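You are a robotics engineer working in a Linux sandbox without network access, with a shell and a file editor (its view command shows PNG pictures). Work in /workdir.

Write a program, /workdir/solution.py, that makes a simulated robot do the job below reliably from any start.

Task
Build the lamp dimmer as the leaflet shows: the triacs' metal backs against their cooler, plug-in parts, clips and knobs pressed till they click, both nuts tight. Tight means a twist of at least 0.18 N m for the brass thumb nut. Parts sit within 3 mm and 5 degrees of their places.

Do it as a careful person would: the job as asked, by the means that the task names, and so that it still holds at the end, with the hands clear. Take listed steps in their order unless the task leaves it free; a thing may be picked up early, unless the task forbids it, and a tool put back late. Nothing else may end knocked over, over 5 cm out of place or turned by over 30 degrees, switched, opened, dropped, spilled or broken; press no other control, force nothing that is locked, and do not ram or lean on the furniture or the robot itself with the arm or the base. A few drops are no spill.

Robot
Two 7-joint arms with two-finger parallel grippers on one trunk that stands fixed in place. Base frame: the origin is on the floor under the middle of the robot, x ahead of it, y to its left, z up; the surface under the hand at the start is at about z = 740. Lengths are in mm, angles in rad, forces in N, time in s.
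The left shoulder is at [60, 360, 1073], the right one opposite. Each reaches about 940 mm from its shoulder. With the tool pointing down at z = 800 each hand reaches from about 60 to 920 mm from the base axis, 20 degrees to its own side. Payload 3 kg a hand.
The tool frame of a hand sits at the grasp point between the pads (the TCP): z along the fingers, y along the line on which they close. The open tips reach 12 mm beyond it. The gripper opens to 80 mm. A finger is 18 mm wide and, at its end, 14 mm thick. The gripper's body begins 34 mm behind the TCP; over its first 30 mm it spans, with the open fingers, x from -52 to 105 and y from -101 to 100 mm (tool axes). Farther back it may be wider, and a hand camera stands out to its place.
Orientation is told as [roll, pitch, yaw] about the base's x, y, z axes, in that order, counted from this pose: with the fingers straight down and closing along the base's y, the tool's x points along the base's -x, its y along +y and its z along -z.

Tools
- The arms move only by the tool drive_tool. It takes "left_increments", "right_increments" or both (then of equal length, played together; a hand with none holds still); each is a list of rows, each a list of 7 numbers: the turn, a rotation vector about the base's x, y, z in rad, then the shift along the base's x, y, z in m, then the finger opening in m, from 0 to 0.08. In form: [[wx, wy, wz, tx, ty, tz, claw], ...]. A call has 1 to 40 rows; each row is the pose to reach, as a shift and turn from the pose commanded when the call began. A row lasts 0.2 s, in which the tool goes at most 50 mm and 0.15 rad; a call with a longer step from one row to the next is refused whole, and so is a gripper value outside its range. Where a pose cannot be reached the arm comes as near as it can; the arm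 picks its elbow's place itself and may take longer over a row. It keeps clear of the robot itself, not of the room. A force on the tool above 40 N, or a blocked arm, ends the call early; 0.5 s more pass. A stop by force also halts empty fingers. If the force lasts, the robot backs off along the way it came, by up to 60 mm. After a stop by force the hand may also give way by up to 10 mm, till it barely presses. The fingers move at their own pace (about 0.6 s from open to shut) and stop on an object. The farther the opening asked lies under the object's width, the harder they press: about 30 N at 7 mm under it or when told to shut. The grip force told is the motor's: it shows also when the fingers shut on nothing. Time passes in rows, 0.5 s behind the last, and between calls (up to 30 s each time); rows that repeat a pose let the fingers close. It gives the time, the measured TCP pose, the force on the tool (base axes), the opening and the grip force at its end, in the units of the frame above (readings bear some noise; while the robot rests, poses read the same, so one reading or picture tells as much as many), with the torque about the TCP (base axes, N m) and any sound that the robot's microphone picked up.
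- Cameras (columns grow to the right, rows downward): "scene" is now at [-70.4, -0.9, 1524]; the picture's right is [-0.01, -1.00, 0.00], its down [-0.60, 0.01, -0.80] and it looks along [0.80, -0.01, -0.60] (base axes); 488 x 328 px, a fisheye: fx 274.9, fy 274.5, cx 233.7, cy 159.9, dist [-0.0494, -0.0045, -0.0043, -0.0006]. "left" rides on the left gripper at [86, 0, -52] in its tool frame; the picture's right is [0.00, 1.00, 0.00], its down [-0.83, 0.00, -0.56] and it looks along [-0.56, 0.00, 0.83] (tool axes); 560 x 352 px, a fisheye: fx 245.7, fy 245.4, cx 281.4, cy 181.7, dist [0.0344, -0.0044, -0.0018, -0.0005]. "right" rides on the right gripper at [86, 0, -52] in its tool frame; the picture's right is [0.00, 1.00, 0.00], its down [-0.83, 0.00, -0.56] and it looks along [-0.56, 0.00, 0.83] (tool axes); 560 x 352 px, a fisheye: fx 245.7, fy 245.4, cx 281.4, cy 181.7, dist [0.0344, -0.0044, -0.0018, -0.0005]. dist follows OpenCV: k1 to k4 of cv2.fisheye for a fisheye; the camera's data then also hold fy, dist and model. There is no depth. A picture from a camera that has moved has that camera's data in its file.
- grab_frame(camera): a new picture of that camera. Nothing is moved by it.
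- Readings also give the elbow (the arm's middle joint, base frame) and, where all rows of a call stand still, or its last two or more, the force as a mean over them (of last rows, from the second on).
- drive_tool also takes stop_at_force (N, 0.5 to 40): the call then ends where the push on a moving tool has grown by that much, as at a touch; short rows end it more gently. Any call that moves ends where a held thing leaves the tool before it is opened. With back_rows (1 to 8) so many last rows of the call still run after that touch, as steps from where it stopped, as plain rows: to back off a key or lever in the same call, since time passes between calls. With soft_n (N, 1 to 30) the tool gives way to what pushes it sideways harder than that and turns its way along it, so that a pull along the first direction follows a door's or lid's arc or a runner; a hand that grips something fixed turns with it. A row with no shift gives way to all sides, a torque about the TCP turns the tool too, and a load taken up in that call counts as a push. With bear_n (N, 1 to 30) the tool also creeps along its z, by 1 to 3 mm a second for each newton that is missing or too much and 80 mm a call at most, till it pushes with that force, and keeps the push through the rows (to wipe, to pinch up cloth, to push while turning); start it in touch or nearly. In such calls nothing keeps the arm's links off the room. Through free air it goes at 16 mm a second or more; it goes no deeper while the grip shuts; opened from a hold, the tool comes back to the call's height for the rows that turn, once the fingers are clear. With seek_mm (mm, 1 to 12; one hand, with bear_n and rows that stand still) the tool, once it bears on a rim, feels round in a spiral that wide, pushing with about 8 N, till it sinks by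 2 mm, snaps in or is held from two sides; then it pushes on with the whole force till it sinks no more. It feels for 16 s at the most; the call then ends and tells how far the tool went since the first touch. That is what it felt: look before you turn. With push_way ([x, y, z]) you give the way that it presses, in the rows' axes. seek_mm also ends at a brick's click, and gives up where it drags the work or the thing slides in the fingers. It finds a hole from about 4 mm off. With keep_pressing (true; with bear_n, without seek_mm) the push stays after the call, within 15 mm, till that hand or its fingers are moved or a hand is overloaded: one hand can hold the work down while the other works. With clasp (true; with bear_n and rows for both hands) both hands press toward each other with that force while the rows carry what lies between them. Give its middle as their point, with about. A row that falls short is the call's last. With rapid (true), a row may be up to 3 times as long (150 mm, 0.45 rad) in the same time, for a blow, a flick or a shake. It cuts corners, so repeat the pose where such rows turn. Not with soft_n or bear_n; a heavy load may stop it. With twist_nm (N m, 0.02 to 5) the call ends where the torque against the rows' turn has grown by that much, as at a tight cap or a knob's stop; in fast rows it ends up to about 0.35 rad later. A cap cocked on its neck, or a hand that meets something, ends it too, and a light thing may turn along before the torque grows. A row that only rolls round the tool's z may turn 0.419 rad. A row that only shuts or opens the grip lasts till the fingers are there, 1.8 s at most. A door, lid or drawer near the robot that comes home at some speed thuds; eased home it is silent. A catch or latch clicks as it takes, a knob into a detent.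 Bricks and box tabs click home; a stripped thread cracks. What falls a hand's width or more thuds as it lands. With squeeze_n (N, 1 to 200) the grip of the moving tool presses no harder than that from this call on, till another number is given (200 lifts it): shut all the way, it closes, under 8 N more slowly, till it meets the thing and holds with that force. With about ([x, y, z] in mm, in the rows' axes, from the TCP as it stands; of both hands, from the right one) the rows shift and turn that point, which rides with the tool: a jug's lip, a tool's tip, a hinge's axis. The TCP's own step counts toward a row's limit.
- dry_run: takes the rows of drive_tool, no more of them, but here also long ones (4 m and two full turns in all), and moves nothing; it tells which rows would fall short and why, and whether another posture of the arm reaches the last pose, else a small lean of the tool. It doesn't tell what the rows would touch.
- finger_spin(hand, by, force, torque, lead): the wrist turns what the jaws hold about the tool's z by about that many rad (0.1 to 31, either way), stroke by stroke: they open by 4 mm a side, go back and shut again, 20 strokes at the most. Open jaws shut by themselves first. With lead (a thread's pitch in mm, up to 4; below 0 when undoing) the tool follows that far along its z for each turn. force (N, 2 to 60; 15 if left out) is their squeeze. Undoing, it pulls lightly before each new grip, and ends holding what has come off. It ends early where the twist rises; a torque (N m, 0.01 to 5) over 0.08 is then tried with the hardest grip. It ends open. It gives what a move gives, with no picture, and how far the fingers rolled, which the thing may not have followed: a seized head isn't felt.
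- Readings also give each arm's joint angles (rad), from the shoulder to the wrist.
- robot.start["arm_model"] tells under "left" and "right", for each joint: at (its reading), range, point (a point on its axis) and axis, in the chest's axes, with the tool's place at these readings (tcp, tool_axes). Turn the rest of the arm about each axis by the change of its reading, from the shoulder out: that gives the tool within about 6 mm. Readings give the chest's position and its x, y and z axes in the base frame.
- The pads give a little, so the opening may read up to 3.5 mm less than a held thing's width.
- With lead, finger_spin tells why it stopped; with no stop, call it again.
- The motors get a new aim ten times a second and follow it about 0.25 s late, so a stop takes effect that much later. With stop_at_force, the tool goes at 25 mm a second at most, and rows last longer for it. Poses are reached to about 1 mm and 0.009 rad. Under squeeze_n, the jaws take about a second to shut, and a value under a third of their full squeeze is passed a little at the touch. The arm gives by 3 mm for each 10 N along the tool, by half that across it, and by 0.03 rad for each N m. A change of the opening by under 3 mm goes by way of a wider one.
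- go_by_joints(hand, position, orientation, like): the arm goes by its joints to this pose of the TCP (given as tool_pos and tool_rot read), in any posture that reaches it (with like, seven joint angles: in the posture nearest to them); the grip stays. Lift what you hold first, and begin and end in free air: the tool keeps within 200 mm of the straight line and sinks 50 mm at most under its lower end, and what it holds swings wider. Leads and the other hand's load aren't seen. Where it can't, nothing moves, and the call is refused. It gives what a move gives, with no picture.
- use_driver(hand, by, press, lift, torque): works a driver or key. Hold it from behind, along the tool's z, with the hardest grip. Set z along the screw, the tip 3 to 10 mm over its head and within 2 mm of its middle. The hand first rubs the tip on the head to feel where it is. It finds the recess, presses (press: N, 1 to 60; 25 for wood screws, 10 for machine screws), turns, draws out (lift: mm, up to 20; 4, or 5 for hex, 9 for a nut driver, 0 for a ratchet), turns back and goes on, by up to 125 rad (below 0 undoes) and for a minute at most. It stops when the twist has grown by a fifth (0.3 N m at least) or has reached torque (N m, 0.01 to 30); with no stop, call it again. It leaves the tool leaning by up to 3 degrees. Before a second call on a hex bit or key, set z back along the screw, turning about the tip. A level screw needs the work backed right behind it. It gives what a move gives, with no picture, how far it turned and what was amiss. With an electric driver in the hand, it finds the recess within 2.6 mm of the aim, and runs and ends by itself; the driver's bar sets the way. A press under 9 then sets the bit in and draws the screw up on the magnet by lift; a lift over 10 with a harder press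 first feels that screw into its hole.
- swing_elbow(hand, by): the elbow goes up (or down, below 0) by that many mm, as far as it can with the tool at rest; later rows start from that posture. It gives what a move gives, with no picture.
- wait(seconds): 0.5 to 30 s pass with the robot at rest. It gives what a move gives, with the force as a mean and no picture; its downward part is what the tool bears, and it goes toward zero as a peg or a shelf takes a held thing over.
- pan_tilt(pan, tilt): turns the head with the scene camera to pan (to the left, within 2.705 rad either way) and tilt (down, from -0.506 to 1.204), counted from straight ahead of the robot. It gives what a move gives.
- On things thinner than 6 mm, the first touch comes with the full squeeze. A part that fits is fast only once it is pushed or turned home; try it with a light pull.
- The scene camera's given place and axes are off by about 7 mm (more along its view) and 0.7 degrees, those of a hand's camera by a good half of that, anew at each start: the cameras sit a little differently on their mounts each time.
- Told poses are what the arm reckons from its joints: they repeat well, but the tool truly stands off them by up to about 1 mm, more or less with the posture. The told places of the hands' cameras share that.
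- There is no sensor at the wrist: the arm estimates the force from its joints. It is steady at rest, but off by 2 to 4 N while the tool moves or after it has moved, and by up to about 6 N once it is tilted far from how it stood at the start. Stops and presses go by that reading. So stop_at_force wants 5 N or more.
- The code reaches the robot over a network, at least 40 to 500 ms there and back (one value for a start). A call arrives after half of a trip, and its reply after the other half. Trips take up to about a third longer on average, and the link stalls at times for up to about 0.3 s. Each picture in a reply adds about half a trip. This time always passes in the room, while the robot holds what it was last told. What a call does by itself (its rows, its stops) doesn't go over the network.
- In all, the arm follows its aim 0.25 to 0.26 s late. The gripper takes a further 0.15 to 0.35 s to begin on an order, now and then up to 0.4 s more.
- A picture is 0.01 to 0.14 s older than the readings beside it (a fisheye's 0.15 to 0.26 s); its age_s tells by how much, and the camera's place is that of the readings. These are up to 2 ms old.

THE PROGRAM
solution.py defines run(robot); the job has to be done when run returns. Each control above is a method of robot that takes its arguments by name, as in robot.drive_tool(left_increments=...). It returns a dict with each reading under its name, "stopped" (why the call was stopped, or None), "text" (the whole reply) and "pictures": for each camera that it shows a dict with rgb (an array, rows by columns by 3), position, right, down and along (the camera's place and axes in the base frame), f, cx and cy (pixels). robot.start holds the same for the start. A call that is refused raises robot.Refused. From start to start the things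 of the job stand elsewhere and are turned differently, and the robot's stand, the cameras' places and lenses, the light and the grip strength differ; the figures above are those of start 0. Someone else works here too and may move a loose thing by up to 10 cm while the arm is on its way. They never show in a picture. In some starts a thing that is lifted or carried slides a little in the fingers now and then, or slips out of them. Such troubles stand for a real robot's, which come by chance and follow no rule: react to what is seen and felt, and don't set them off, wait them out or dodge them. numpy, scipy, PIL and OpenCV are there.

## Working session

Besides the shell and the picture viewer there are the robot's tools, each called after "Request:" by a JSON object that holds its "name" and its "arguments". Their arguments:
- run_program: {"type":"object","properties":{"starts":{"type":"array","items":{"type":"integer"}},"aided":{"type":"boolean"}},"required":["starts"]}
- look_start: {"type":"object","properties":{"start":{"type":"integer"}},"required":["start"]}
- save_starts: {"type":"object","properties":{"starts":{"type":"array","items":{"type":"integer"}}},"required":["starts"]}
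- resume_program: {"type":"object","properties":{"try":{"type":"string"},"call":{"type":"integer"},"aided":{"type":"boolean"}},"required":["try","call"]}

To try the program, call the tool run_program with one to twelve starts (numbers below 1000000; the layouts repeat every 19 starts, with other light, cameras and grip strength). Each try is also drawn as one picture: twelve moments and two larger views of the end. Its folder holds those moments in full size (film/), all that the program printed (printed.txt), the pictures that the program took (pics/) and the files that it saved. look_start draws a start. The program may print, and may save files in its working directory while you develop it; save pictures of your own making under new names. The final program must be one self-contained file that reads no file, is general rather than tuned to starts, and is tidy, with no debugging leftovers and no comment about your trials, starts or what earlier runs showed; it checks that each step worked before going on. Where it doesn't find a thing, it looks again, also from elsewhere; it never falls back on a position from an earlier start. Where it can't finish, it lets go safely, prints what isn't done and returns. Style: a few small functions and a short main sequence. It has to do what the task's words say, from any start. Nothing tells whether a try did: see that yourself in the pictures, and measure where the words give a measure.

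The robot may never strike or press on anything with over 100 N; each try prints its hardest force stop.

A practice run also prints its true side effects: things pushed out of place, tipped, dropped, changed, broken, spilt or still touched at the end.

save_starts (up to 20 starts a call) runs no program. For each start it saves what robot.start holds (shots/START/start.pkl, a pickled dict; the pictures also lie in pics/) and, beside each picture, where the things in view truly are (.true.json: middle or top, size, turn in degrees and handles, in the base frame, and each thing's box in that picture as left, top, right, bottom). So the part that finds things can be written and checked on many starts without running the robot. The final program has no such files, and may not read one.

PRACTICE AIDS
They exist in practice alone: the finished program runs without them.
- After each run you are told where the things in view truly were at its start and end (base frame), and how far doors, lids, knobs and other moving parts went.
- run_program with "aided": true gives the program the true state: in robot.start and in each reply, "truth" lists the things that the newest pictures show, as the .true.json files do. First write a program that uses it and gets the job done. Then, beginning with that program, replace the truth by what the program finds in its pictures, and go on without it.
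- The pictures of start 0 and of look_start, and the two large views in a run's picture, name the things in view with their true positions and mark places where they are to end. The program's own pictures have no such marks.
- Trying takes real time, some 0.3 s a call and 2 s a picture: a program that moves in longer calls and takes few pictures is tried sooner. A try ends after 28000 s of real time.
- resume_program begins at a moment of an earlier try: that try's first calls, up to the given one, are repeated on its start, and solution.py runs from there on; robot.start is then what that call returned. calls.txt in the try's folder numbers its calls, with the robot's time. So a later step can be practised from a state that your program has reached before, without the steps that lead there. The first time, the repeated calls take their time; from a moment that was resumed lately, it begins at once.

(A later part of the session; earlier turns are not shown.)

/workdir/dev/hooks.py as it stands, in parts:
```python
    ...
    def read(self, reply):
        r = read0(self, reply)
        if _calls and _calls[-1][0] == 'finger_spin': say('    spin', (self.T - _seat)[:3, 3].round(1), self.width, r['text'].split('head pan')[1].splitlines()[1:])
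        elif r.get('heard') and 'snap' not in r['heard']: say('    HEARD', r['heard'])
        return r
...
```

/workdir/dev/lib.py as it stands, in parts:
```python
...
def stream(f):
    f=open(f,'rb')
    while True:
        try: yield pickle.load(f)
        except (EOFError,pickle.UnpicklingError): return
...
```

```bash
cd /workdir; ls runs | tail -8; cut -c1-260 runs/013_start9/log.txt | grep -v "grasp .* moved" | head -230
```

```text
012_start12
012_start3
013_start0
013_start12
013_start16
013_start3
013_start7
013_start9
[32] SURVEY boar(344,110) cool(277,-82) cove(-335,62) capa(-411,-86) chok(-65,100) nut(261,-148) nut(413,-155) capa(-256,-150) knob(-245,-83) chok(-333,-101) knob(-146,-46) fuse(-412,-125) clip(137,-81) clip(205,-54) tria(205,-114) tria(159,-114)
[32] BOARD [0. 0. 0.]
[36]    1 study board 2.4/0.71 [38526] true [-0.7, 0.1, -1.0] tilt 10/10
[36]   plan 2.6+2.3 right w9/18 tilt 15 [-21.  26.  15.] place tilt 10 [-21.  26.  15.]
[46]   grasp w 8.8 of 9 F [ 0. -0.  0.] g 23
[49]    4 in_hand board 0.9/0.63 moved 0.4 mm 0.2 deg true [-0.4, -1.0, -0.4] tilt 0/0
[54]    5 in_hand board 1.0/0.61 moved 0.2 mm 0.1 deg true [-0.7, 0.2, 0.0] tilt 0/0
[59]    6 in_hand board 1.0/0.61 moved 0.3 mm 0.1 deg true [-0.3, -0.7, -0.4] tilt 0/0
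[64]    7 in_hand board 0.9/0.61 moved 0.4 mm 0.2 deg true [-0.5, -1.0, -0.1] tilt 0/0
[68]     push 7 N went 71.7 of 74.5 off [0.5 0.2 0.9] F [-2.  1.  2.] w 8.8 stop 
[72]    8 seat_part board 2.1/0.68 moved 0.6 mm 0.4 deg true [0.3, -0.0, -0.7] tilt 0/0
[72]   misfit [0.5 0.6 0.2]
[72] TRIAC [-22.  26.  14.]
[80]    9 study triac 4.9/0.81 [652, 455, 386] true [-0.1, -0.4, -0.9] tilt 0/1
[80]   plan 1.4+1.8 right w5/14 tilt 10 [ 1.  0. 18.] place tilt 10 [ 1.  0. 18.]
[91]   grasp w 4.2 of 5 F [ 1. -0. -0.] g 23
[95]    12 in_hand triac 3.6/0.69 moved 2.8 mm 1.3 deg true [-0.4, -1.1, -0.6] tilt 0/1
[100]    13 in_hand triac 2.4/0.69 moved 0.3 mm 0.5 deg true [0.1, -0.6, 0.3] tilt 1/1
[105]    14 in_hand triac 2.6/0.70 moved 0.5 mm 1.2 deg true [-0.8, -0.2, -0.7] tilt 1/1
[109]     push 7 N went 13.5 of 19.1 off [-0.7  0.2  3.6] F [-1.  1.  0.] w 4.2 stop 
[110]     push 15 N went 3.0 of 7.6 off [-0.   0.7  0.6] F [-2.  1.  7.] w 4.2  snap
[114]    15 seat_part triac 3.4/0.73 moved 0.7 mm 2.2 deg true [-1.1, -0.3, 0.3] tilt 2/2
[114]   misfit [0.4 0.2 2.2]
[114] TRIAC [22. 26. 14.]
[121]    16 study triac 2.0/0.59 [389, 366, 333] true [-0.0, -0.5, -2.2] tilt 0/1
[124]    17 study triac 2.4/0.77 [539, 353, 290] true [-0.3, -0.8, -0.7] tilt 0/1
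[124]   plan 1.5+1.8 right w5/14 tilt 10 [-1.  0. 18.] place tilt 10 [-1.  0. 18.]
[134]   grasp w 4.2 of 5 F [-1.  0. -1.] g 23
[138]    20 in_hand triac 2.4/0.72 moved 0.3 mm 1.2 deg true [-0.1, -0.2, -1.5] tilt 0/1
[143]    21 in_hand triac 1.4/0.62 moved 1.2 mm 0.4 deg true [-0.3, 0.5, 0.0] tilt 1/0
[148]    22 in_hand triac 2.2/0.65 moved 0.8 mm 0.1 deg true [-0.3, -0.4, -0.7] tilt 1/1
[152]     push 7 N went 12.8 of 18.8 off [-0.  -0.3  4. ] F [-1. -0.  0.] w 4.2 stop 
[153]     push 15 N went 3.5 of 8.0 off [ 0.6 -0.   0.5] F [-3.  0.  6.] w 4.2  snap
[157]    23 seat_part triac 3.5/0.65 moved 0.3 mm 2.0 deg true [-0.2, 0.1, 0.1] tilt 1/2
[157]   misfit [0.3 0.4 2.2]
[157] COOLER [ 0.  41.3  0. ]
[164]    24 study coole 3.1/0.59 [8005] true [-0.3, -0.1, -0.3] tilt 90/90
[164]   plan 3.5+2.4 right w20/29 tilt 40 [-0.  6. 15.] -> left w24 place tilt 0 [-0.  0. 38.]
[174]   grasp w 19.5 of 20 F [-2. -1.  5.] g 22
[175]   -- hand_over
[180]    27 in_hand coole 2.6/0.54 moved 0.9 mm 0.7 deg true [0.1, 0.5, -0.6] tilt 66/68
[189]   grasp w 24.0 of 24 F [ 0.  2. -2.] g 23
[195]    30 in_hand coole 3.0/0.65 moved 0.6 mm 0.4 deg true [-0.4, 0.5, -0.4] tilt 1/0
[200]    31 in_hand coole 2.7/0.64 moved 0.7 mm 0.4 deg true [0.1, -0.7, -0.1] tilt 0/0
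[205]    32 in_hand coole 2.6/0.62 moved 0.3 mm 0.1 deg true [-0.2, -0.8, -0.1] tilt 0/0
[209]     push 7 N went 25.3 of 27.9 off [0.4 0.1 0.6] F [-1.  2.  4.] w 24.0  
[213]    33 seat_part coole 2.5/0.64 moved 0.4 mm 0.3 deg true [-0.7, 0.1, -0.3] tilt 0/1
[213]   misfit [0.6 0.4 0.4]
[213] CLIP [-22.   27.7  21.2]
[218]    34 study clip 2.7/0.55 [924] true [-0.8, -0.8, 0.1] tilt 0/2
[218]   plan 3.6+3.2 right w5/14 tilt 21 [ 4. -0. 31.] place tilt 20 [ 4. -0. 31.]
[228]   grasp w 5.2 of 5 F [ 0.  1. -0.] g 23
[232]    37 in_hand clip 4.0/0.71 moved 0.7 mm 3.1 deg true [-0.5, 0.8, -0.5] tilt 1/3
[237]    38 in_hand clip 3.0/0.56 moved 0.7 mm 1.0 deg true [-0.5, 0.5, -0.9] tilt 3/1
[242]    39 in_hand clip 2.9/0.59 moved 0.6 mm 0.5 deg true [-0.1, 0.1, 0.1] tilt 2/1
[246]     push 7 N went 17.4 of 21.1 off [ 0.7 -0.7  1.7] F [-1.  1.  2.] w 5.2 stop snap
[250]    40 seat_part clip 2.3/0.51 moved 0.2 mm 0.4 deg true [0.0, -0.4, -0.4] tilt 0/0
[250]   misfit [0.8 1.6 0.3]
[250] CLIP [22.  27.7 21.2]
[256]    41 study clip 2.4/0.59 [671] true [-0.3, -1.3, -1.5] tilt 0/1
[256]   plan 2.4+2.9 right w5/14 tilt 1 [ 0. -0. 30.] place tilt 0 [ 0. -0. 30.]
[266]   grasp w 5.2 of 5 F [-2.  0.  1.] g 23
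[270]    44 in_hand clip 2.1/0.39 moved 2.5 mm 2.6 deg true [-0.3, 1.1, -0.4] tilt 1/3
[275]    45 in_hand clip 1.8/0.47 moved 0.9 mm 0.3 deg true [-0.3, 0.9, -0.3] tilt 3/0
[280]    46 in_hand clip 2.1/0.50 moved 0.6 mm 1.1 deg true [-0.3, 0.6, -0.7] tilt 3/0
[284]     push 7 N went 16.4 of 20.6 off [0.6 0.4 2.2] F [-1.  0.  2.] w 5.2 stop snap
[288]    47 seat_part clip 2.3/0.56 moved 0.8 mm 2.5 deg true [0.2, 0.5, -0.2] tilt 0/2
[288]   misfit [0.6 1.4 2. ]
[288] CHOKE [-58.   -4.    9.1]
[293]    48 study choke 3.0/0.56 [2138] true [0.1, 0.4, 0.4] tilt 93/94
[293]   plan 4.9+5.7 left w28/37 tilt 6 [10. -0. -0.] -> right w25 place tilt 10 [ 2. -0. 27.]
[303]   grasp w 27.2 of 28 F [ 1. -0. -1.] g 24
[304] TROUBLE the choke was not carried on: stopped in row 6 (left hand): the held thing left the tool; the commanded pose is now the measured one
[304]   -- clear_hands
[312]    51 study choke 2.0/0.46 [1276] true [-0.1, 0.1, 0.3] tilt 22/23
[312]   plan 2.7+3.7 left w25/34 tilt 9 [ 2.  5. 25.] place tilt 32 [ 2.  5. 25.]
[323]   grasp w 24.2 of 25 F [ 2.  0. -0.] g 23
[327]    54 in_hand choke 2.0/0.48 moved 0.9 mm 4.5 deg true [-0.4, -0.2, -0.3] tilt 1/5
[332]    55 in_hand choke 1.8/0.45 moved 0.4 mm 1.0 deg true [0.4, -0.8, 1.1] tilt 3/1
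[337]    56 in_hand choke 1.8/0.47 moved 0.5 mm 0.5 deg true [0.4, -0.9, -0.1] tilt 2/0
[341]     push 7 N went 7.7 of 14.9 off [ 0.4 -0.   5.2] F [-0.  0. -3.] w 24.2 stop 
[342]     push 15 N went 4.3 of 9.2 off [0.1 0.2 0.9] F [-3.  3.  6.] w 24.2  snap
[346]    57 seat_part choke 2.3/0.51 moved 0.5 mm 1.7 deg true [-0.0, 0.1, 0.2] tilt 2/2
[346]   misfit [0.3 0.6 1.7]
[346] CHOKE [58.  -4.   9.1]
[379] SURVEY cove(-336,62) capa(-411,-86) nut(413,-155) capa(-256,-150) nut(261,-148) chok(-61,110) fuse(-412,-125) knob(-245,-84) knob(-146,-46)
[385]    58 study choke 2.9/0.59 [2122] true [0.1, 0.2, -0.2] tilt 93/94
[385]   plan 4.7+5.9 left w28/37 tilt 6 [10. -0. -0.] -> right w25 place tilt 10 [ 2. -0. 27.]
[395]   grasp w 27.2 of 28 F [ 2. -1. -1.] g 23
[396]   -- hand_over
[402]    61 in_hand choke 2.5/0.56 moved 1.7 mm 1.1 deg true [-0.1, 1.1, -1.8] tilt 24/25
[411]   grasp w 24.2 of 25 F [1. 1. 1.] g 23
[417]    64 in_hand choke 1.9/0.43 moved 0.5 mm 0.9 deg true [-0.2, -0.3, -0.8] tilt 1/1
[422]    65 in_hand choke 1.4/0.50 moved 0.8 mm 0.7 deg true [0.0, 0.7, -0.1] tilt 1/0
[427]    66 in_hand choke 1.8/0.49 moved 0.6 mm 0.4 deg true [-0.2, -0.1, -0.9] tilt 0/0
[431]     push 7 N went 7.7 of 15.0 off [-0.7 -0.1  5.3] F [-1.  1. -0.] w 24.0 stop 
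[432]     push 15 N went 3.9 of 9.3 off [0.4 0.  1.4] F [-4. -1.  8.] w 24.0  snap
[436]    67 seat_part choke 2.1/0.54 moved 0.5 mm 2.6 deg true [0.3, -0.2, 0.2] tilt 1/3
[436]   misfit [0.2 1.5 3.1]
[436] FUSE [  0.  -43.    9.1]
[444]    68 study fuse 3.3/0.65 [1768] true [-0.3, -0.0, 0.2] tilt 90/92
[444]   plan 3.5+5.3 left w18/27 tilt 20 [-0. 12.  9.] -> right w24 place tilt 30 [  0. -11.  13.]
[455]   grasp w 17.5 of 18 F [ 2.  0. -0.] g 23
[456]   -- hand_over
[461]    71 in_hand fuse 2.2/0.56 moved 1.3 mm 4.6 deg true [-0.4, -0.1, -0.9] tilt 18/18
[470]   grasp w 23.5 of 24 F [1. 0. 1.] g 22
[476]    74 in_hand fuse 0.4/0.60 moved 1.2 mm 1.4 deg true [-0.1, -0.6, 0.4] tilt 0/1
[476] TROUBLE the fuse does not sit in the fingers as it did
[476]   -- clear_hands
[479]   -- put_down
[483]     push 6 N went 11.0 of 33.0 off [  42.6 -239.8  -21.7] F [0. 1. 1.] w 23.5 stop 
[491]    75 study fuse 2.7/0.63 [1424, 1236] true [-0.4, 0.5, 0.7] tilt 90/93
[491]   plan 2.7+2.7 right w24/33 tilt 7 [  0. -13.   7.] -> left w10 place tilt 0 [-0.  0. 25.]
[502]   grasp w 23.2 of 24 F [0. 0. 0.] g 23
[503]   -- hand_over
[508]    78 in_hand fuse 1.4/0.63 moved 1.8 mm 2.3 deg true [-0.4, -0.8, -0.8] tilt 68/68
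[517]   grasp w 9.0 of 10 F [ 1.  2. -3.] g 23
[523]    81 in_hand fuse 1.9/0.63 moved 2.1 mm 2.7 deg true [-0.5, 1.0, 0.4] tilt 1/2
[529]    82 in_hand fuse 1.5/0.51 moved 2.3 mm 4.4 deg true [-0.7, -0.4, -0.1] tilt 2/2
[534]    83 in_hand fuse 1.3/0.41 moved 0.3 mm 0.4 deg true [-0.3, -0.1, -0.8] tilt 1/0
[538]     push 7 N went 3.6 of 14.8 off [ 0.5 -0.5  9.2] F [ 1.  0. -1.] w 9.0 stop 
[539]     push 15 N went 2.1 of 13.2 off [ 0.8 -1.   7.1] F [1. 1. 0.] w 9.0 stop 
[540]     bear {'bear_n': 12, 'seek_mm': 3, 'push_way': [0, 0, -1], 'rest': 4} off [-0.4 -1.7  5.7] [ 1. -0. -1.] ['stopped in row 5 (left hand): it sank and bears again, or is held from two sides; the commanded pose is now the measured one']
[541]     push 7 N went 0.3 of 7.7 off [ 0.1 -2.1  5.4] F [ 2.  1. -2.] w 9.0 stop 
[542]     push 28 N went 5.9 of 13.4 off [ 0.5 -1.4 -0.5] F [-1.  6. 14.] w 9.0  snap
[546]    84 seat_part fuse 2.0/0.55 moved 1.1 mm 0.3 deg true [-0.9, -0.5, 0.1] tilt 1/1
[546]   misfit [0.5 0.1 0.5]
[546] CAPACITOR [-21.  -11.    9.1]
[547] TROUBLE the right arm cannot go there: it found no way there; nothing moved
[547]   -- clear_hands
[555]    85 study capac 3.4/0.59 [2023, 1874] true [-0.4, 0.1, -0.3] tilt 90/91
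[555]   plan 5.7+2.5 left w26/30 tilt 19 [  0. -11.  -3.] -> right w10 place tilt 20 [ 1.  0. 24.]
[565]   grasp w 25.5 of 26 F [ 2. -0. -1.] g 23
[566]   -- hand_over
[571]    88 in_hand capac 3.2/0.72 moved 1.3 mm 0.3 deg true [0.1, 0.1, -0.4] tilt 71/72
[580]   grasp w 9.8 of 10 F [2. 0. 0.] g 23
[587]    91 in_hand capac 3.0/0.54 moved 0.2 mm 2.9 deg true [0.4, 0.1, -0.3] tilt 2/3
[592]    92 in_hand capac 3.1/0.57 moved 1.8 mm 2.1 deg true [-1.0, -1.1, -0.6] tilt 1/2
[597]    93 in_hand capac 2.7/0.57 moved 0.6 mm 1.7 deg true [-1.9, -0.7, -0.2] tilt 2/2
[601]     push 7 N went 6.6 of 15.0 off [0.3 0.4 6.4] F [ 1.  1. -0.] w 9.8 stop 
[602]     push 15 N went 6.0 of 10.4 off [0.5 0.1 0.4] F [-0. -1.  7.] w 9.8  snap
[606]    94 seat_part capac 3.3/0.56 moved 0.7 mm 1.4 deg true [-1.9, -1.0, -0.5] tilt 2/1
[606]   misfit [0.1 1.  1.4]
[606] CAPACITOR [ 21.  -11.    9.1]
[612]    95 study capac 3.6/0.73 [2210, 1808] true [0.1, -0.2, -0.0] tilt 90/90
[612]   NO PLAN
[622]   grasp w 25.8 of 26 F [ 1.  1. -1.] g 23
[623]   -- put_down
[626]     push 6 N went 12.5 of 33.0 off [-98.9 121.1 -26. ] F [ 2.  1. -1.] w 25.8 stop 
[633]    98 study capac 3.6/0.68 [2188, 1959] true [-0.3, -0.1, -0.8] tilt 90/90
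[633]   plan 4.2+2.0 left w26/35 tilt 20 [  0. -10.   1.] -> right w10 place tilt 10 [ 2. -0. 23.]
[643]   grasp w 25.5 of 26 F [ 2.  1. -1.] g 24
[644]   -- hand_over
[650]    101 in_hand capac 3.0/0.56 moved 2.0 mm 0.4 deg true [0.2, -2.0, 0.2] tilt 55/56
[659]   grasp w 10.0 of 10 F [1. 0. 2.] g 23
[664]    104 in_hand capac 1.7/0.42 moved 0.3 mm 0.6 deg true [-0.3, -1.2, -0.4] tilt 1/1
[670]    105 in_hand capac 2.7/0.45 moved 1.5 mm 2.2 deg true [-0.9, 0.0, -0.3] tilt 2/1
[675]    106 in_hand capac 2.7/0.42 moved 0.7 mm 1.5 deg true [-1.4, -0.8, -1.3] tilt 2/1
[679]     push 7 N went 5.8 of 15.5 off [0.2 0.6 7.7] F [0. 1. 2.] w 9.8 stop 
[680]     push 15 N went 6.1 of 11.7 off [-0.   0.7  1.6] F [-5. -1. 10.] w 10.0  snap
[684]    107 seat_part capac 2.9/0.64 moved 0.4 mm 1.0 deg true [-0.6, -0.5, -0.8] tilt 3/1
[684]   misfit [0.6 1.3 0.8]
[684] COVER [ 0.   0.  -9.8]
[691]    108 study cover 1.3/0.54 [1740, 1287] true [-1.0, 0.0, 0.9] tilt 0/0
[691]   plan 1.6+1.4 left w12/21 tilt 10 [ 0.  7. 90.] place tilt 10 [ 0.  7. 90.]
[701]   grasp w 12.0 of 12 F [ 3. -1. -1.] g 23
[705]    111 in_hand cover 2.1/0.44 moved 1.3 mm 2.1 deg true [0.9, 1.6, 0.9] tilt 0/2
[710]    112 in_hand cover 1.6/0.48 moved 1.4 mm 1.0 deg true [0.5, -0.2, 0.8] tilt 2/1
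[715]    113 in_hand cover 1.6/0.48 moved 0.7 mm 0.1 deg true [-0.2, -0.5, 1.1] tilt 2/0
[720]    114 in_hand cover 1.7/0.47 moved 0.4 mm 0.2 deg true [0.3, -0.5, 0.8] tilt 2/0
[724]     push 7 N went 81.2 of 89.4 off [0.3 0.1 6.2] F [ 2.  1. -4.] w 12.0 stop 
[725]     bear {'bear_n': 12, 'seek_mm': 3, 'push_way': [0, 0, -1], 'rest': 4} off [-0.  -1.9 -1.2] [ 4.  0. -4.] ['stopped in row 5 (left hand): it sank and bears again, or is held from two sides; the commanded pose is now the measured one']
[726]     push 7 N went 0.0 of 0.8 off [-0.  -2.  -1.2] F [ 3. -0. -2.] w 12.0  
[730]    115 seat_part cover 2.4/0.61 moved 0.9 mm 1.3 deg true [0.5, -0.4, 0.2] tilt 0/2
[730]   misfit [ 1.4 -0.7  1.9]
[730] NUT [-85.    0.   58.2]
[736]    116 study nut 3.0/0.57 [1623] true [-0.7, -0.4, -0.2] tilt 0/1
[736]   plan 2.6+2.6 left w26/35 tilt 1 [ 0.  0. 18.] place tilt 0 [ 0.  0. 18.]
[747]   grasp w 24.5 of 26 F [ 4.  0. -1.] g 23
[750]    119 in_hand nut 3.3/0.62 moved 1.1 mm 1.9 deg true [-0.0, 0.5, 0.3] tilt 0/1
[755]    120 in_hand nut 3.1/0.49 moved 1.6 mm 0.4 deg true [-0.8, -1.0, 1.1] tilt 2/0
[760]    121 in_hand nut 3.1/0.53 moved 0.5 mm 0.2 deg true [-0.3, -1.1, -0.3] tilt 1/0
[764]     push 7 N went 8.3 of 14.6 off [0.4 0.5 4.3] F [ 4.  1. -2.] w 24.2 stop 
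[764]   -- tighten
[766]     spin [-0.7  0.1 20.5] 38.5 ['fingers rolled: 19.373', 'strokes: 7']
[767]     spin [-1.2  0.4 19.4] 38.5 ['fingers rolled: 15.708', 'strokes: 6']
[768]     spin [-1.4  0.9 21.4] 38.8 ['fingers rolled: 12.566', 'strokes: 7']
[769]     spin [-5.2  2.2 24.1] 38.5 ['fingers rolled: 15.708', 'strokes: 6']
[769] TROUBLE the nut does not get tight
[769]   -- clear_hands
[778]    122 study nut 2.9/0.56 [1674, 1230] true [-0.7, 0.0, -0.3] tilt 0/2
[778]   plan 2.9+2.5 left w26/35 tilt 2 [-0. -0. 18.] place tilt 0 [-0. -0. 18.]
[788]   grasp w 24.2 of 26 F [ 4.  1. -1.] g 23
[789] TROUBLE the nut was not carried on: stopped in row 5 (left hand): the held thing left the tool; the commanded pose is now the measured one
[789]   -- clear_hands
[796]    125 study nut 3.3/0.66 [1896] true [-0.5, -0.0, 0.1] tilt 0/1
[796]   plan 2.6+2.6 right w26/35 tilt 1 [ 0.  0. 18.] place tilt 0 [ 0.  0. 18.]
[806]   grasp w 25.0 of 26 F [0. 1. 0.] g 23
[810]    128 in_hand nut 3.4/0.64 moved 1.1 mm 2.6 deg true [-0.5, -0.9, -0.1] tilt 2/2
[815]    129 in_hand nut 3.0/0.52 moved 0.5 mm 0.5 deg true [-0.9, 0.0, -0.1] tilt 1/0
[820]    130 in_hand nut 3.3/0.46 moved 0.3 mm 1.8 deg true [-0.7, -0.2, 0.6] tilt 1/1
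[824]     push 7 N went 0.8 of 15.6 off [-0.6  0.3 12.8] F [-0.  1.  2.] w 24.8 stop 
[825]     bear {'bear_n': 12, 'seek_mm': 3, 'push_way': [0, 0, -1], 'rest': 4} off [-0.1 -3.  12.7] [5. 3. 7.] []
[826]     push 7 N went 0.3 of 14.7 off [-0.8 -3.4 12.4] F [2. 2. 2.] w 24.8 stop 
[829]    131 in_hand nut 3.1/0.50 moved 1.3 mm 0.5 deg true [-1.5, -0.7, -0.3] tilt 0/0
[834]    132 in_hand nut 3.2/0.48 moved 0.2 mm 0.4 deg true [-0.7, -0.6, -0.4] tilt 0/1
[838]     push 7 N went 0.0 of 15.9 off [ 0.  -0.1 13.9] F [-0.  0.  1.] w 24.8 stop 
[839]     bear {'bear_n': 12, 'seek_mm': 3, 'push_way': [0, 0, -1], 'rest': 4} off [ 0.8 -3.6 13.8] [3. 1. 6.] []
[840]     push 7 N went -0.3 of 15.8 off [-0.2 -3.9 14.1] F [1. 1. 1.] w 24.8 stop 
[843]    133 in_hand nut 3.1/0.54 moved 0.4 mm 0.3 deg true [-1.1, -0.4, -0.5] tilt 1/0
[848]    134 in_hand nut 3.2/0.47 moved 0.6 mm 0.9 deg true [-1.4, -0.7, -0.2] tilt 0/1
[853]    135 in_hand nut 3.3/0.49 moved 0.4 mm 1.5 deg true [-1.6, -0.6, -0.2] tilt 0/1
[857]     push 7 N went 0.0 of 15.5 off [-0.6 -0.5 13.5] F [1. 1. 0.] w 24.8 stop 
[858]     bear {'bear_n': 12, 'seek_mm': 3, 'push_way': [0, 0, -1], 'rest': 4} off [-0.6 -5.2 13.6] [4. 2. 8.] []
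[859]     push 7 N went 0.0 of 15.6 off [-1.6 -5.3 13.6] F [0. 1. 2.] w 24.5 stop 
[860] TROUBLE the nut does not go in
[860]   -- clear_hands
[864]   -- put_down
[868]     push 6 N went 12.6 of 33.0 off [ 2.00e-01 -3.25e+02 -8.04e+01] F [-0.  1.  2.] w 24.5 stop 
[875]    136 study nut 3.6/0.54 [2076] true [-0.1, -0.3, -0.4] tilt 0/0
[875]   plan 2.4+2.5 right w26/35 tilt 0 [ 0.  0. 18.] place tilt 0 [ 0.  0. 18.]
[885]   grasp w 24.5 of 26 F [1. 1. 1.] g 23
[889]    139 in_hand nut 3.3/0.64 moved 1.2 mm 5.1 deg true [-0.8, -0.2, 0.1] tilt 0/1
[894]    140 in_hand nut 3.2/0.46 moved 1.0 mm 0.5 deg true [-0.9, -0.0, -0.3] tilt 1/1
[899]    141 in_hand nut 3.1/0.48 moved 0.4 mm 1.8 deg true [-0.9, -0.5, -0.5] tilt 1/1
[903]     push 7 N went 0.3 of 15.7 off [-1.3  0.5 13.4] F [0. 1. 1.] w 24.5 stop 
[904]     bear {'bear_n': 12, 'seek_mm': 3, 'push_way': [0, 0, -1], 'rest': 4} off [ 0.3 -4.9 13.2] [4. 2. 7.] []
[905]     push 7 N went 0.0 of 15.2 off [-0.6 -5.1 13.2] F [1. 1. 0.] w 24.2 stop 
[908]    142 in_hand nut 3.3/0.47 moved 0.8 mm 1.7 deg true [-1.9, -0.3, -0.4] tilt 0/1
[913]    143 in_hand nut 3.4/0.51 moved 0.3 mm 0.3 deg true [-1.6, -0.5, -0.5] tilt 1/1
```

```bash
cd /workdir; ls -la --time-style=full-iso runs/013_start*/record.bin runs/013_start*/film.png; for s in 16 12 9; do echo == $s; sed -n '/\] NUT/,$p' runs/013_start$s/log.txt | grep -E "spin|push|NUT|KNOB|misfit|TROUBLE|HEARD|bear|plan" | cut -c1-200 | head -48; done
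```

```text
-rw-r--r-- 1 agent agent   1278749 1970-01-01 00:00:00.000000000 +0000 runs/013_start0/film.png
-rw-r--r-- 1 agent agent  56636557 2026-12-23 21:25:20.181010481 +0000 runs/013_start0/record.bin
-rw-r--r-- 1 agent agent   1254673 1970-01-01 00:00:00.000000000 +0000 runs/013_start12/film.png
-rw-r--r-- 1 agent agent 342289752 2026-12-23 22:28:12.793286616 +0000 runs/013_start12/record.bin
-rw-r--r-- 1 agent agent   1344120 1970-01-01 00:00:00.000000000 +0000 runs/013_start16/film.png
-rw-r--r-- 1 agent agent 175821714 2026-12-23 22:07:42.006299439 +0000 runs/013_start16/record.bin
-rw-r--r-- 1 agent agent   1325538 1970-01-01 00:00:00.000000000 +0000 runs/013_start3/film.png
-rw-r--r-- 1 agent agent 162451674 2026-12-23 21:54:47.079592629 +0000 runs/013_start3/record.bin
-rw-r--r-- 1 agent agent   1343158 1970-01-01 00:00:00.000000000 +0000 runs/013_start7/film.png
-rw-r--r-- 1 agent agent 153204311 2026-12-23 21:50:05.193073116 +0000 runs/013_start7/record.bin
-rw-r--r-- 1 agent agent   1312119 1970-01-01 00:00:00.000000000 +0000 runs/013_start9/film.png
-rw-r--r-- 1 agent agent 184642123 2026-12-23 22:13:23.461132093 +0000 runs/013_start9/record.bin
== 16
[1016] NUT [-85.    0.   58.2]
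[1021]   plan 2.7+2.6 right w26/35 tilt 2 [-0.  0. 18.] place tilt 0 [-0.  0. 18.]
[1049]     push 7 N went 8.2 of 15.4 off [0.2 0.2 5.2] F [-2. -1.  1.] w 24.4 stop 
[1051]     spin [-0.5  1.4 18. ] 38.3 ['fingers rolled: 17.802', 'strokes: 7']
[1052]     spin [-0.7  0.8 15.2] 38.3 ['fingers rolled: 15.708', 'strokes: 6']
[1053]     spin [ 0.5  1.1 14.9] 38.0 ['fingers rolled: 4.555', 'strokes: 4', 'stopped: the twist at the wrist rose to the torque asked for']
[1057]   misfit [ 0.5 -1.1  2. ]
[1057] NUT [85.   0.  58.2]
[1064]   plan 2.5+2.6 right w26/35 tilt 0 [ 0. -0. 18.] place tilt 0 [ 0. -0. 18.]
[1091]     push 7 N went 8.7 of 15.2 off [-0.6  0.3  4.5] F [-0.  1.  2.] w 24.4 stop 
[1093]     spin [ 0.1  0.6 19.4] 38.3 ['fingers rolled: 20.595', 'strokes: 7']
[1094]     spin [ 0.9  1.1 16.7] 38.3 ['fingers rolled: 15.708', 'strokes: 6']
[1095]     spin [ 1.3  0.2 15.9] 38.0 ['fingers rolled: 1.937', 'strokes: 4', 'stopped: the twist at the wrist rose to the torque asked for']
[1099]   misfit [ 1.4 -1.2  2.4]
[1099] KNOB [-40. -43.  61.]
[1105]   plan 2.3+2.0 left w23/32 tilt 0 [ 0. -0. 17.] place tilt 0 [ 0. -0. 17.]
[1134]     push 7 N went 17.3 of 18.4 off [-0.4 -0.1 -0.9] F [1. 2. 3.] w 21.4  snap
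[1138]   misfit [ 0.3 -0.8  0.3]
[1138] KNOB [ 40. -43.  61.]
[1143]   plan 2.3+2.1 left w23/32 tilt 1 [ 0.  0. 17.] place tilt 0 [ 0.  0. 17.]
[1170]     push 7 N went 18.1 of 19.2 off [-0.1 -0.5 -0.9] F [-0.  1.  4.] w 22.1  snap
[1174]   misfit [ 0.5 -0.9  0.8]
== 12
[957] NUT [-85.    0.   58.2]
[962]   plan 3.6+2.9 left w26/35 tilt 11 [-0.  0. 20.] place tilt 0 [-0.  0. 20.]
[965] TROUBLE the left arm cannot go there: it found no way there; nothing moved
[971]   plan 4.0+3.0 left w26/35 tilt 9 [ 0.  0. 20.] place tilt 0 [ 0.  0. 20.]
[999]     push 7 N went 7.7 of 15.0 off [-0.4  0.1  5.3] F [ 2. -1.  3.] w 24.3 stop 
[1001]     spin [ 0.1  0.1 24.1] 38.2 ['fingers rolled: 20.42', 'strokes: 7']
[1002]     spin [ 0.3  1.  23.1] 38.2 ['fingers rolled: 15.708', 'strokes: 6']
[1003]     spin [ 0.6  1.2 24.3] 57.9 ['fingers rolled: 12.531', 'strokes: 7', 'stopped: the twist at the wrist rose to the torque asked for']
[1007]   misfit [ 0.3 -1.   4.7]
[1007] NUT [85.   0.  58.2]
[1013]   plan 2.5+2.5 right w26/35 tilt 1 [ 0.  0. 18.] place tilt 0 [ 0.  0. 18.]
[1038]     push 7 N went 8.6 of 14.8 off [ 0.5 -0.1  4.2] F [0. 1. 2.] w 24.4 stop 
[1040]     spin [ 0.5  0.9 22. ] 38.4 ['fingers rolled: 20.769', 'strokes: 7']
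[1041]     spin [ 0.5  0.3 21.2] 38.2 ['fingers rolled: 15.533', 'strokes: 6']
[1042]     spin [ 0.3 -0.6 21.3] 38.2 ['fingers rolled: 15.708', 'strokes: 6']
[1043]     spin [-0.4  0.2 21.2] 38.3 ['fingers rolled: 12.566', 'strokes: 5']
[1043] TROUBLE the nut does not get tight
[1052]   plan 2.7+2.5 right w26/35 tilt 1 [-0.  0. 18.] place tilt 0 [-0.  0. 18.]
[1063] TROUBLE the nut was not carried on: stopped in row 6 (right hand): the held thing left the tool; the commanded pose is now the measured one
[1103]   plan 2.5+2.5 right w26/35 tilt 3 [-0.  0. 18.] place tilt 0 [-0.  0. 18.]
[1114] TROUBLE the nut was not carried on: stopped in row 6 (right hand): the held thing left the tool; the commanded pose is now the measured one
[1176]     push 6 N went 13.3 of 33.0 off [  0.5 304.9 -80.2] F [ 1. -1.  2.] w 21.6 stop 
[1178] TROUBLE a nut could not be built in
[1181] KNOB [-40. -43.  61.]
[1185]   plan 2.2+2.0 left w23/32 tilt 2 [-0.  0. 17.] place tilt 0 [-0.  0. 17.]
[1213]     push 7 N went 18.1 of 18.8 off [ 0.1 -0.2 -1.3] F [ 1. -1.  1.] w 21.4  
[1214]     push 15 N went 3.2 of 2.7 off [ 0.1 -0.  -4.5] F [-1. -1.  2.] w 21.4  
[1215]     push 28 N went 3.3 of 3.5 off [ 0.2 -0.  -7.8] F [ 1. -2.  0.] w 21.4  
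[1219]   misfit [16.  -9.3  0.9]
[1219] TROUBLE the knob did not stay in its seat
[1234]   plan 2.1+2.0 left w23/32 tilt 1 [ 0. -0. 17.] place tilt 0 [ 0. -0. 17.]
[1266]     push 7 N went 18.5 of 19.0 off [-0.7  0.4 -1.5] F [2. 1. 2.] w 21.6  
[1267]     push 15 N went 2.5 of 2.5 off [-0.7  0.2 -4. ] F [1. 0. 3.] w 21.6  
[1268]     push 28 N went 4.1 of 4.0 off [-0.7  0.3 -8.1] F [1. 0. 2.] w 21.6  
[1272]   misfit [ 1.6 -9.7  1.1]
[1272] TROUBLE the knob did not stay in its seat
[1393] TROUBLE no knob is to be seen
[1491] TROUBLE no knob is to be seen
[1494] TROUBLE a knob could not be built in
[1496] KNOB [ 40. -43.  61.]
[1598] TROUBLE no knob is to be seen
[1702] TROUBLE no knob is to be seen
[1800] TROUBLE no knob is to be seen
[1904] TROUBLE no knob is to be seen
[1907] TROUBLE a knob could not be built in
== 9
[730] NUT [-85.    0.   58.2]
[736]   plan 2.6+2.6 left w26/35 tilt 1 [ 0.  0. 18.] place tilt 0 [ 0.  0. 18.]
[764]     push 7 N went 8.3 of 14.6 off [0.4 0.5 4.3] F [ 4.  1. -2.] w 24.2 stop 
[766]     spin [-0.7  0.1 20.5] 38.5 ['fingers rolled: 19.373', 'strokes: 7']
[767]     spin [-1.2  0.4 19.4] 38.5 ['fingers rolled: 15.708', 'strokes: 6']
[768]     spin [-1.4  0.9 21.4] 38.8 ['fingers rolled: 12.566', 'strokes: 7']
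[769]     spin [-5.2  2.2 24.1] 38.5 ['fingers rolled: 15.708', 'strokes: 6']
[769] TROUBLE the nut does not get tight
[778]   plan 2.9+2.5 left w26/35 tilt 2 [-0. -0. 18.] place tilt 0 [-0. -0. 18.]
[789] TROUBLE the nut was not carried on: stopped in row 5 (left hand): the held thing left the tool; the commanded pose is now the measured one
[796]   plan 2.6+2.6 right w26/35 tilt 1 [ 0.  0. 18.] place tilt 0 [ 0.  0. 18.]
[824]     push 7 N went 0.8 of 15.6 off [-0.6  0.3 12.8] F [-0.  1.  2.] w 24.8 stop 
[825]     bear {'bear_n': 12, 'seek_mm': 3, 'push_way': [0, 0, -1], 'rest': 4} off [-0.1 -3.  12.7] [5. 3. 7.] []
[826]     push 7 N went 0.3 of 14.7 off [-0.8 -3.4 12.4] F [2. 2. 2.] w 24.8 stop 
[838]     push 7 N went 0.0 of 15.9 off [ 0.  -0.1 13.9] F [-0.  0.  1.] w 24.8 stop 
[839]     bear {'bear_n': 12, 'seek_mm': 3, 'push_way': [0, 0, -1], 'rest': 4} off [ 0.8 -3.6 13.8] [3. 1. 6.] []
[840]     push 7 N went -0.3 of 15.8 off [-0.2 -3.9 14.1] F [1. 1. 1.] w 24.8 stop 
[857]     push 7 N went 0.0 of 15.5 off [-0.6 -0.5 13.5] F [1. 1. 0.] w 24.8 stop 
[858]     bear {'bear_n': 12, 'seek_mm': 3, 'push_way': [0, 0, -1], 'rest': 4} off [-0.6 -5.2 13.6] [4. 2. 8.] []
[859]     push 7 N went 0.0 of 15.6 off [-1.6 -5.3 13.6] F [0. 1. 2.] w 24.5 stop 
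[860] TROUBLE the nut does not go in
[868]     push 6 N went 12.6 of 33.0 off [ 2.00e-01 -3.25e+02 -8.04e+01] F [-0.  1.  2.] w 24.5 stop 
[875]   plan 2.4+2.5 right w26/35 tilt 0 [ 0.  0. 18.] place tilt 0 [ 0.  0. 18.]
[903]     push 7 N went 0.3 of 15.7 off [-1.3  0.5 13.4] F [0. 1. 1.] w 24.5 stop 
[904]     bear {'bear_n': 12, 'seek_mm': 3, 'push_way': [0, 0, -1], 'rest': 4} off [ 0.3 -4.9 13.2] [4. 2. 7.] []
[905]     push 7 N went 0.0 of 15.2 off [-0.6 -5.1 13.2] F [1. 1. 0.] w 24.2 stop 
[917]     push 7 N went 0.1 of 15.8 off [-0.2 -0.1 13.7] F [-1.  2.  1.] w 24.2 stop 
[918]     bear {'bear_n': 12, 'seek_mm': 3, 'push_way': [0, 0, -1], 'rest': 4} off [ 0.1 -4.2 13.7] [3. 1. 8.] []
[919]     push 7 N went 0.1 of 15.7 off [-0.7 -4.4 13.6] F [2. 2. 1.] w 24.2 stop 
[931]     push 7 N went 0.0 of 15.8 off [-0.3  0.2 13.8] F [-1.  0.  1.] w 24.2 stop 
[932]     bear {'bear_n': 12, 'seek_mm': 3, 'push_way': [0, 0, -1], 'rest': 4} off [-0.  -3.4 13.8] [2. 1. 7.] []
[933]     push 7 N went 0.0 of 15.8 off [-0.7 -3.6 13.8] F [1. 1. 2.] w 24.2 stop 
[934] TROUBLE the nut does not go in
[942]     push 6 N went 12.8 of 33.0 off [ 1.000e-01 -3.246e+02 -7.990e+01] F [-0.  1.  1.] w 24.2 stop 
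[945] TROUBLE a nut could not be built in
[947] NUT [85.   0.  58.2]
[951]   plan 2.5+2.5 right w26/35 tilt 0 [ 0. -0. 18.] place tilt 0 [ 0. -0. 18.]
[978]     push 7 N went 5.1 of 15.1 off [0.2 0.5 8. ] F [-0.  0.  0.] w 25.0 stop 
[980]     spin [-1.2  1.5 24.8] 39.2 ['fingers rolled: 18.326', 'strokes: 7']
[981]     spin [-0.8  0.5 22.9] 38.2 ['fingers rolled: 15.708', 'strokes: 6']
[982]     spin [-0.7  0.3 23. ] 38.2 ['fingers rolled: 7.871', 'strokes: 5', 'stopped: it turns too hard, or the strokes slip, at about 0.29 N m']
[983]     spin [-6.2  7.4 26.5] 0.0 ['stops so far: 1, the hardest at 40 N', 'stopped: the force on the tool passed its limit at 40 N (the readings are from after the stop); the commanded pose is now 
[983] TROUBLE the nut does not get tight
[993]   plan 3.2+2.5 right w26/35 tilt 2 [-0. -0. 18.] place tilt 0 [-0. -0. 18.]
[1004] TROUBLE the nut was not carried on: stopped in row 4 (right hand): the held thing left the tool; the commanded pose is now the measured one
[1043]   plan 2.8+2.4 right w26/35 tilt 1 [ 0. -0. 18.] place tilt 0 [ 0. -0. 18.]
[1054] TROUBLE the nut was not carried on: stopped in row 4 (right hand): the held thing left the tool; the commanded pose is now the measured one
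[1061]   plan 2.8+2.5 left w26/35 tilt 2 [-0. -0. 18.] place tilt 0 [-0. -0. 18.]
```

View /workdir/runs/013_start9/film.png

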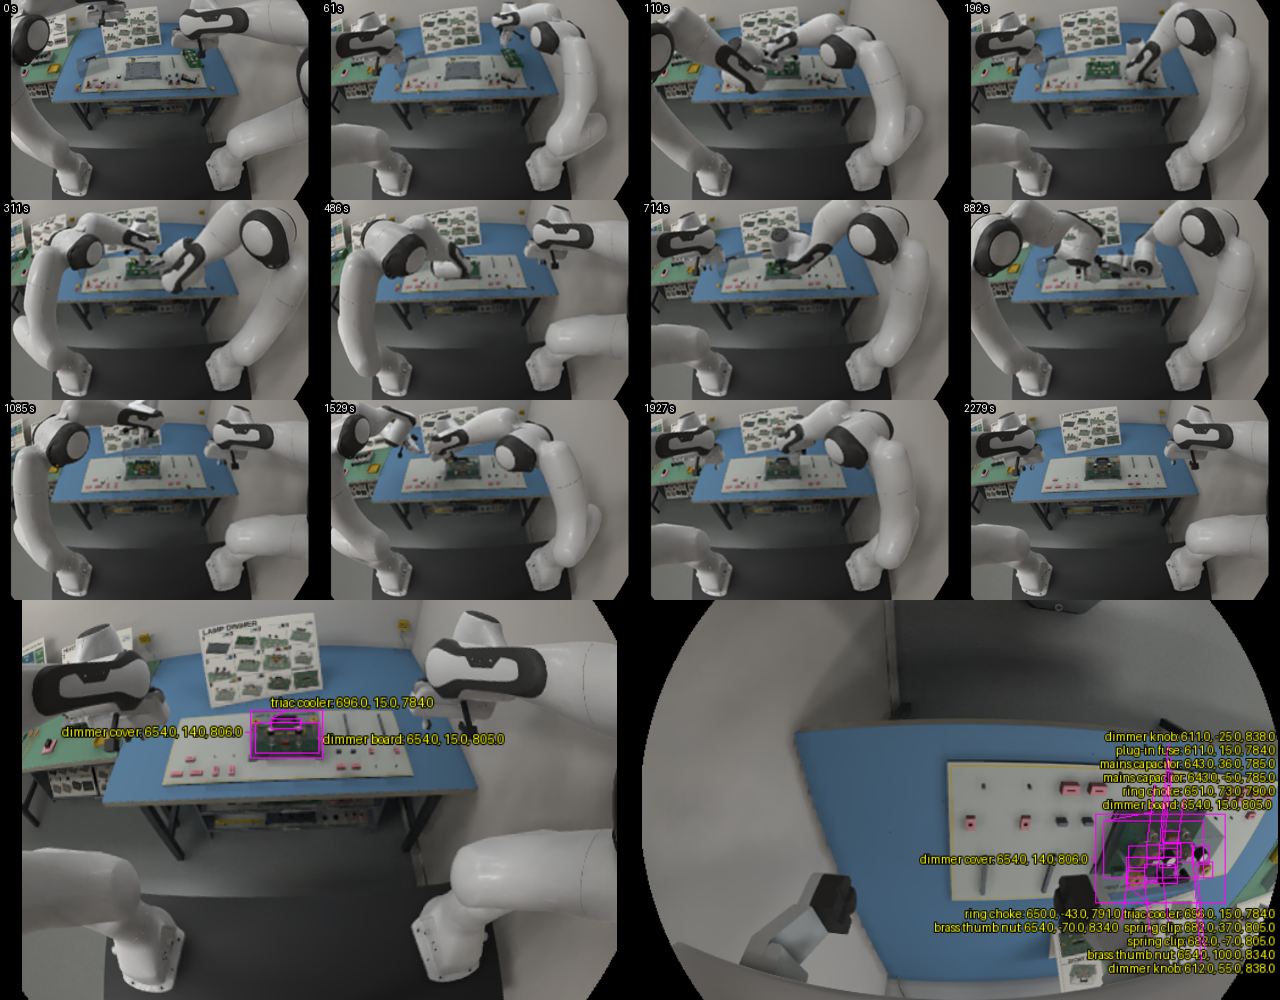

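```bash
cd /workdir; export OMP_NUM_THREADS=1 OPENBLAS_NUM_THREADS=1; cat > /tmp/t2.py <<'E'
exec(open('/workdir/dev/lib.py').read())
for s in (16,12,9):
    L=stream('runs/013_start%d/record.bin'%s); next(L); prev=None; last=0
    print('== start',s)
    for n,(name,kw,r) in enumerate(L,1):
        if isinstance(r,str): continue
        if name=='finger_spin' or 0<n-last<=5 and name=='grab_frame' and last:
            h=kw.get('hand') or h
            if name=='finger_spin' and n-last>1: print('   before',n-1,prev['time'],prev[h+'_tool_pos'],prev[h+'_tool_rot'],prev[h+'_joint angles'])
            tr=[(t['name'][:12],np.round(t['centre'],1).tolist(),t.get('yaw'),t.get('tilt')) for t in r.get('truth') or [] if 'nut' in t['name'] and t['centre'][2]>820 or 'cover' in t['name']]
            if name=='finger_spin':
                last=n; print(n,r['time'],h,r[h+'_tool_pos'],r[h+'_tool_rot'],r[h+'_ft_force'],r[h+'_wrist_torque'],'q7',r[h+'_joint angles'][6],r['text'].split('head pan')[1].splitlines()[1:])
            else: print('     ',tr)
        prev=r
print(r['truth'][0])
E
python3 /tmp/t2.py | cut -c1-330
```

```text
== start 16
   before 1050 1655.7 [604.4, 50.8, 851.1] [-0.016, -0.032, 0.606] [0.606, 0.663, 0.049, 1.702, -0.07, 0.747, 0.089]
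1051 1722.1 right [604.7, 51.6, 846.0] [0.035, 0.004, -1.496] [-0.7, -0.9, 1.1] [0.25, -0.15, -0.2] q7 2.002 ['fingers rolled: 17.802', 'strokes: 7']
1052 1787.6 right [604.5, 51.0, 843.2] [0.03, 0.0, -1.513] [-0.6, 1.9, -1.0] [-0.07, -0.05, -0.2] q7 2.035 ['fingers rolled: 15.708', 'strokes: 6']
1053 1824.7 right [605.7, 51.3, 842.9] [-0.011, -0.037, 0.208] [-1.0, 0.0, 0.4] [0.08, -0.15, -0.19] q7 0.508 ['fingers rolled: 4.555', 'strokes: 4', 'stopped: the twist at the wrist rose to the torque asked for']
      [('dimmer cover', [605.0, -36.0, 806.0], -90.0, 0), ('brass thumb ', [605.0, 50.0, 834.0], -122.0, 0)]
      [('dimmer cover', [605.0, -36.0, 806.0], -90.0, 0), ('brass thumb ', [605.0, 50.0, 834.0], -122.0, 0)]
   before 1092 1876.6 [605.4, -119.0, 851.1] [0.012, 0.023, 3.025] [0.37, 0.459, 0.047, 2.058, -0.075, 0.613, -2.55]
1093 1945.0 right [605.2, -119.2, 847.4] [0.016, -0.009, -1.871] [-0.5, 2.9, 2.1] [-0.17, -0.14, -0.22] q7 2.068 ['fingers rolled: 20.595', 'strokes: 7']
1094 2011.4 right [606.0, -118.7, 844.7] [0.016, -0.011, -1.881] [-1.5, 0.2, 0.7] [-0.07, -0.1, -0.21] q7 2.073 ['fingers rolled: 15.708', 'strokes: 6']
1095 2044.6 right [606.4, -119.6, 843.9] [-0.014, -0.005, 0.373] [-2.5, 0.9, -0.7] [-0.06, -0.28, -0.24] q7 0.066 ['fingers rolled: 1.937', 'strokes: 4', 'stopped: the twist at the wrist rose to the torque asked for']
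      [('dimmer cover', [605.0, -37.0, 806.0], -90.0, 0), ('brass thumb ', [606.0, 49.0, 834.0], -122.0, 0), ('brass thumb ', [606.0, -121.0, 834.0], 66.0, 0)]
      [('dimmer cover', [605.0, -37.0, 806.0], -90.0, 0), ('brass thumb ', [606.0, 49.0, 834.0], -122.0, 0), ('brass thumb ', [606.0, -121.0, 834.0], 66.0, 0)]
== start 12
   before 1000 1818.8 [705.3, 100.3, 852.0] [-0.032, -0.039, 0.592] [0.398, 0.693, -0.014, 1.651, -0.007, 0.749, 0.983]
1001 1886.6 left [705.3, 100.4, 851.9] [-0.038, 0.035, 2.156] [1.4, -0.5, 0.0] [-0.2, 0.27, -0.02] q7 -3.341 ['fingers rolled: 20.42', 'strokes: 7']
1002 1949.7 left [705.5, 101.3, 850.9] [-0.024, 0.035, 2.15] [0.5, -0.8, 1.2] [-0.17, 0.16, -0.05] q7 -3.362 ['fingers rolled: 15.708', 'strokes: 6']
1003 2040.2 left [705.8, 101.5, 852.1] [0.035, 0.03, -3.018] [0.9, -1.4, 0.7] [-0.16, 0.2, -0.01] q7 -2.354 ['fingers rolled: 12.531', 'strokes: 7', 'stopped: the twist at the wrist rose to the torque asked for']
      [('dimmer cover', [705.0, 16.0, 806.0], -90.0, 0), ('brass thumb ', [705.0, 101.0, 834.0], 146.0, 0)]
      [('dimmer cover', [705.0, 16.0, 806.0], -90.0, 0), ('brass thumb ', [705.0, 101.0, 834.0], 146.0, 0)]
   before 1039 2105.0 [705.1, -68.6, 850.4] [0.002, -0.037, -2.952] [0.374, 0.771, 0.061, 1.494, -0.045, 0.915, -2.885]
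1040 2170.8 right [704.7, -68.8, 850.0] [-0.033, -0.011, -1.735] [-0.1, 0.6, 0.4] [-0.12, 0.06, -0.08] q7 1.979 ['fingers rolled: 20.769', 'strokes: 7']
1041 2234.1 right [704.7, -69.4, 849.2] [-0.024, -0.008, -1.564] [-0.3, 3.3, 0.7] [-0.6, 0.13, -0.05] q7 1.857 ['fingers rolled: 15.533', 'strokes: 6']
1042 2306.8 right [704.5, -70.3, 849.3] [-0.021, -0.007, -1.56] [-1.2, 0.5, 2.9] [-0.2, -0.08, -0.14] q7 1.861 ['fingers rolled: 15.708', 'strokes: 6']
1043 2367.4 right [703.8, -69.5, 849.2] [-0.028, -0.007, -1.567] [0.1, -0.8, 1.7] [-0.15, 0.29, 0.1] q7 1.869 ['fingers rolled: 12.566', 'strokes: 5']
== start 9
   before 765 1174.9 [655.1, 100.0, 850.6] [-0.003, -0.026, -0.499] [0.386, 0.583, 0.026, 1.847, -0.014, 0.686, -0.08]
766 1239.0 left [654.9, 100.1, 848.6] [0.002, 0.026, 2.108] [2.3, 1.2, -2.8] [-0.1, 0.13, -0.06] q7 -3.349 ['fingers rolled: 19.373', 'strokes: 7']
767 1300.6 left [654.4, 100.4, 847.5] [0.007, 0.028, 2.094] [2.4, -0.3, -0.4] [-0.01, 0.22, 0.0] q7 -3.356 ['fingers rolled: 15.708', 'strokes: 6']
768 1365.8 left [654.2, 100.9, 849.5] [0.0, 0.03, 2.096] [3.0, 0.4, -2.8] [-0.05, 0.1, -0.06] q7 -3.353 ['fingers rolled: 12.566', 'strokes: 7']
769 1432.0 left [650.4, 102.2, 852.2] [0.0, 0.023, 2.087] [1.7, 0.2, -1.9] [0.08, 0.16, -0.04] q7 -3.358 ['fingers rolled: 15.708', 'strokes: 6']
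   before 979 1800.8 [655.2, -69.2, 853.3] [-0.056, -0.014, 0.874] [0.449, 0.606, 0.012, 1.798, -0.08, 0.703, -0.354]
980 1865.5 right [654.5, -68.5, 853.1] [0.052, -0.012, -1.754] [0.2, 0.9, -1.2] [-0.05, -0.16, -0.04] q7 2.056 ['fingers rolled: 18.326', 'strokes: 7']
981 1926.9 right [654.9, -69.5, 851.2] [0.042, -0.01, -1.764] [0.4, 1.7, -0.6] [-0.34, -0.16, 0.16] q7 2.077 ['fingers rolled: 15.708', 'strokes: 6']
982 1975.2 right [655.0, -69.7, 851.3] [0.016, -0.039, -0.787] [0.2, 1.2, -0.3] [-0.12, -0.23, 0.11] q7 1.213 ['fingers rolled: 7.871', 'strokes: 5', 'stopped: it turns too hard, or the strokes slip, at about 0.29 N m']
983 2032.0 right [649.5, -62.6, 854.8] [0.025, -0.017, -1.4] [-1.7, 1.0, 0.3] [-0.12, -0.23, -0.04] q7 1.735 ['stops so far: 1, the hardest at 40 N', 'stopped: the force on the tool passed its limit at 40 N (the readings are from after the stop); the commanded pose is now the measured one', 'fingers rolled: 10.524', 'strokes: 6'
{'name': 'dimmer board', 'centre': [654.0, 15.0, 805.0], 'size': [190.0, 120.0, 75.0], 'yaw': -90.0, 'tilt': 0, 'foot_top_z': [768.0, 843.0]}
```

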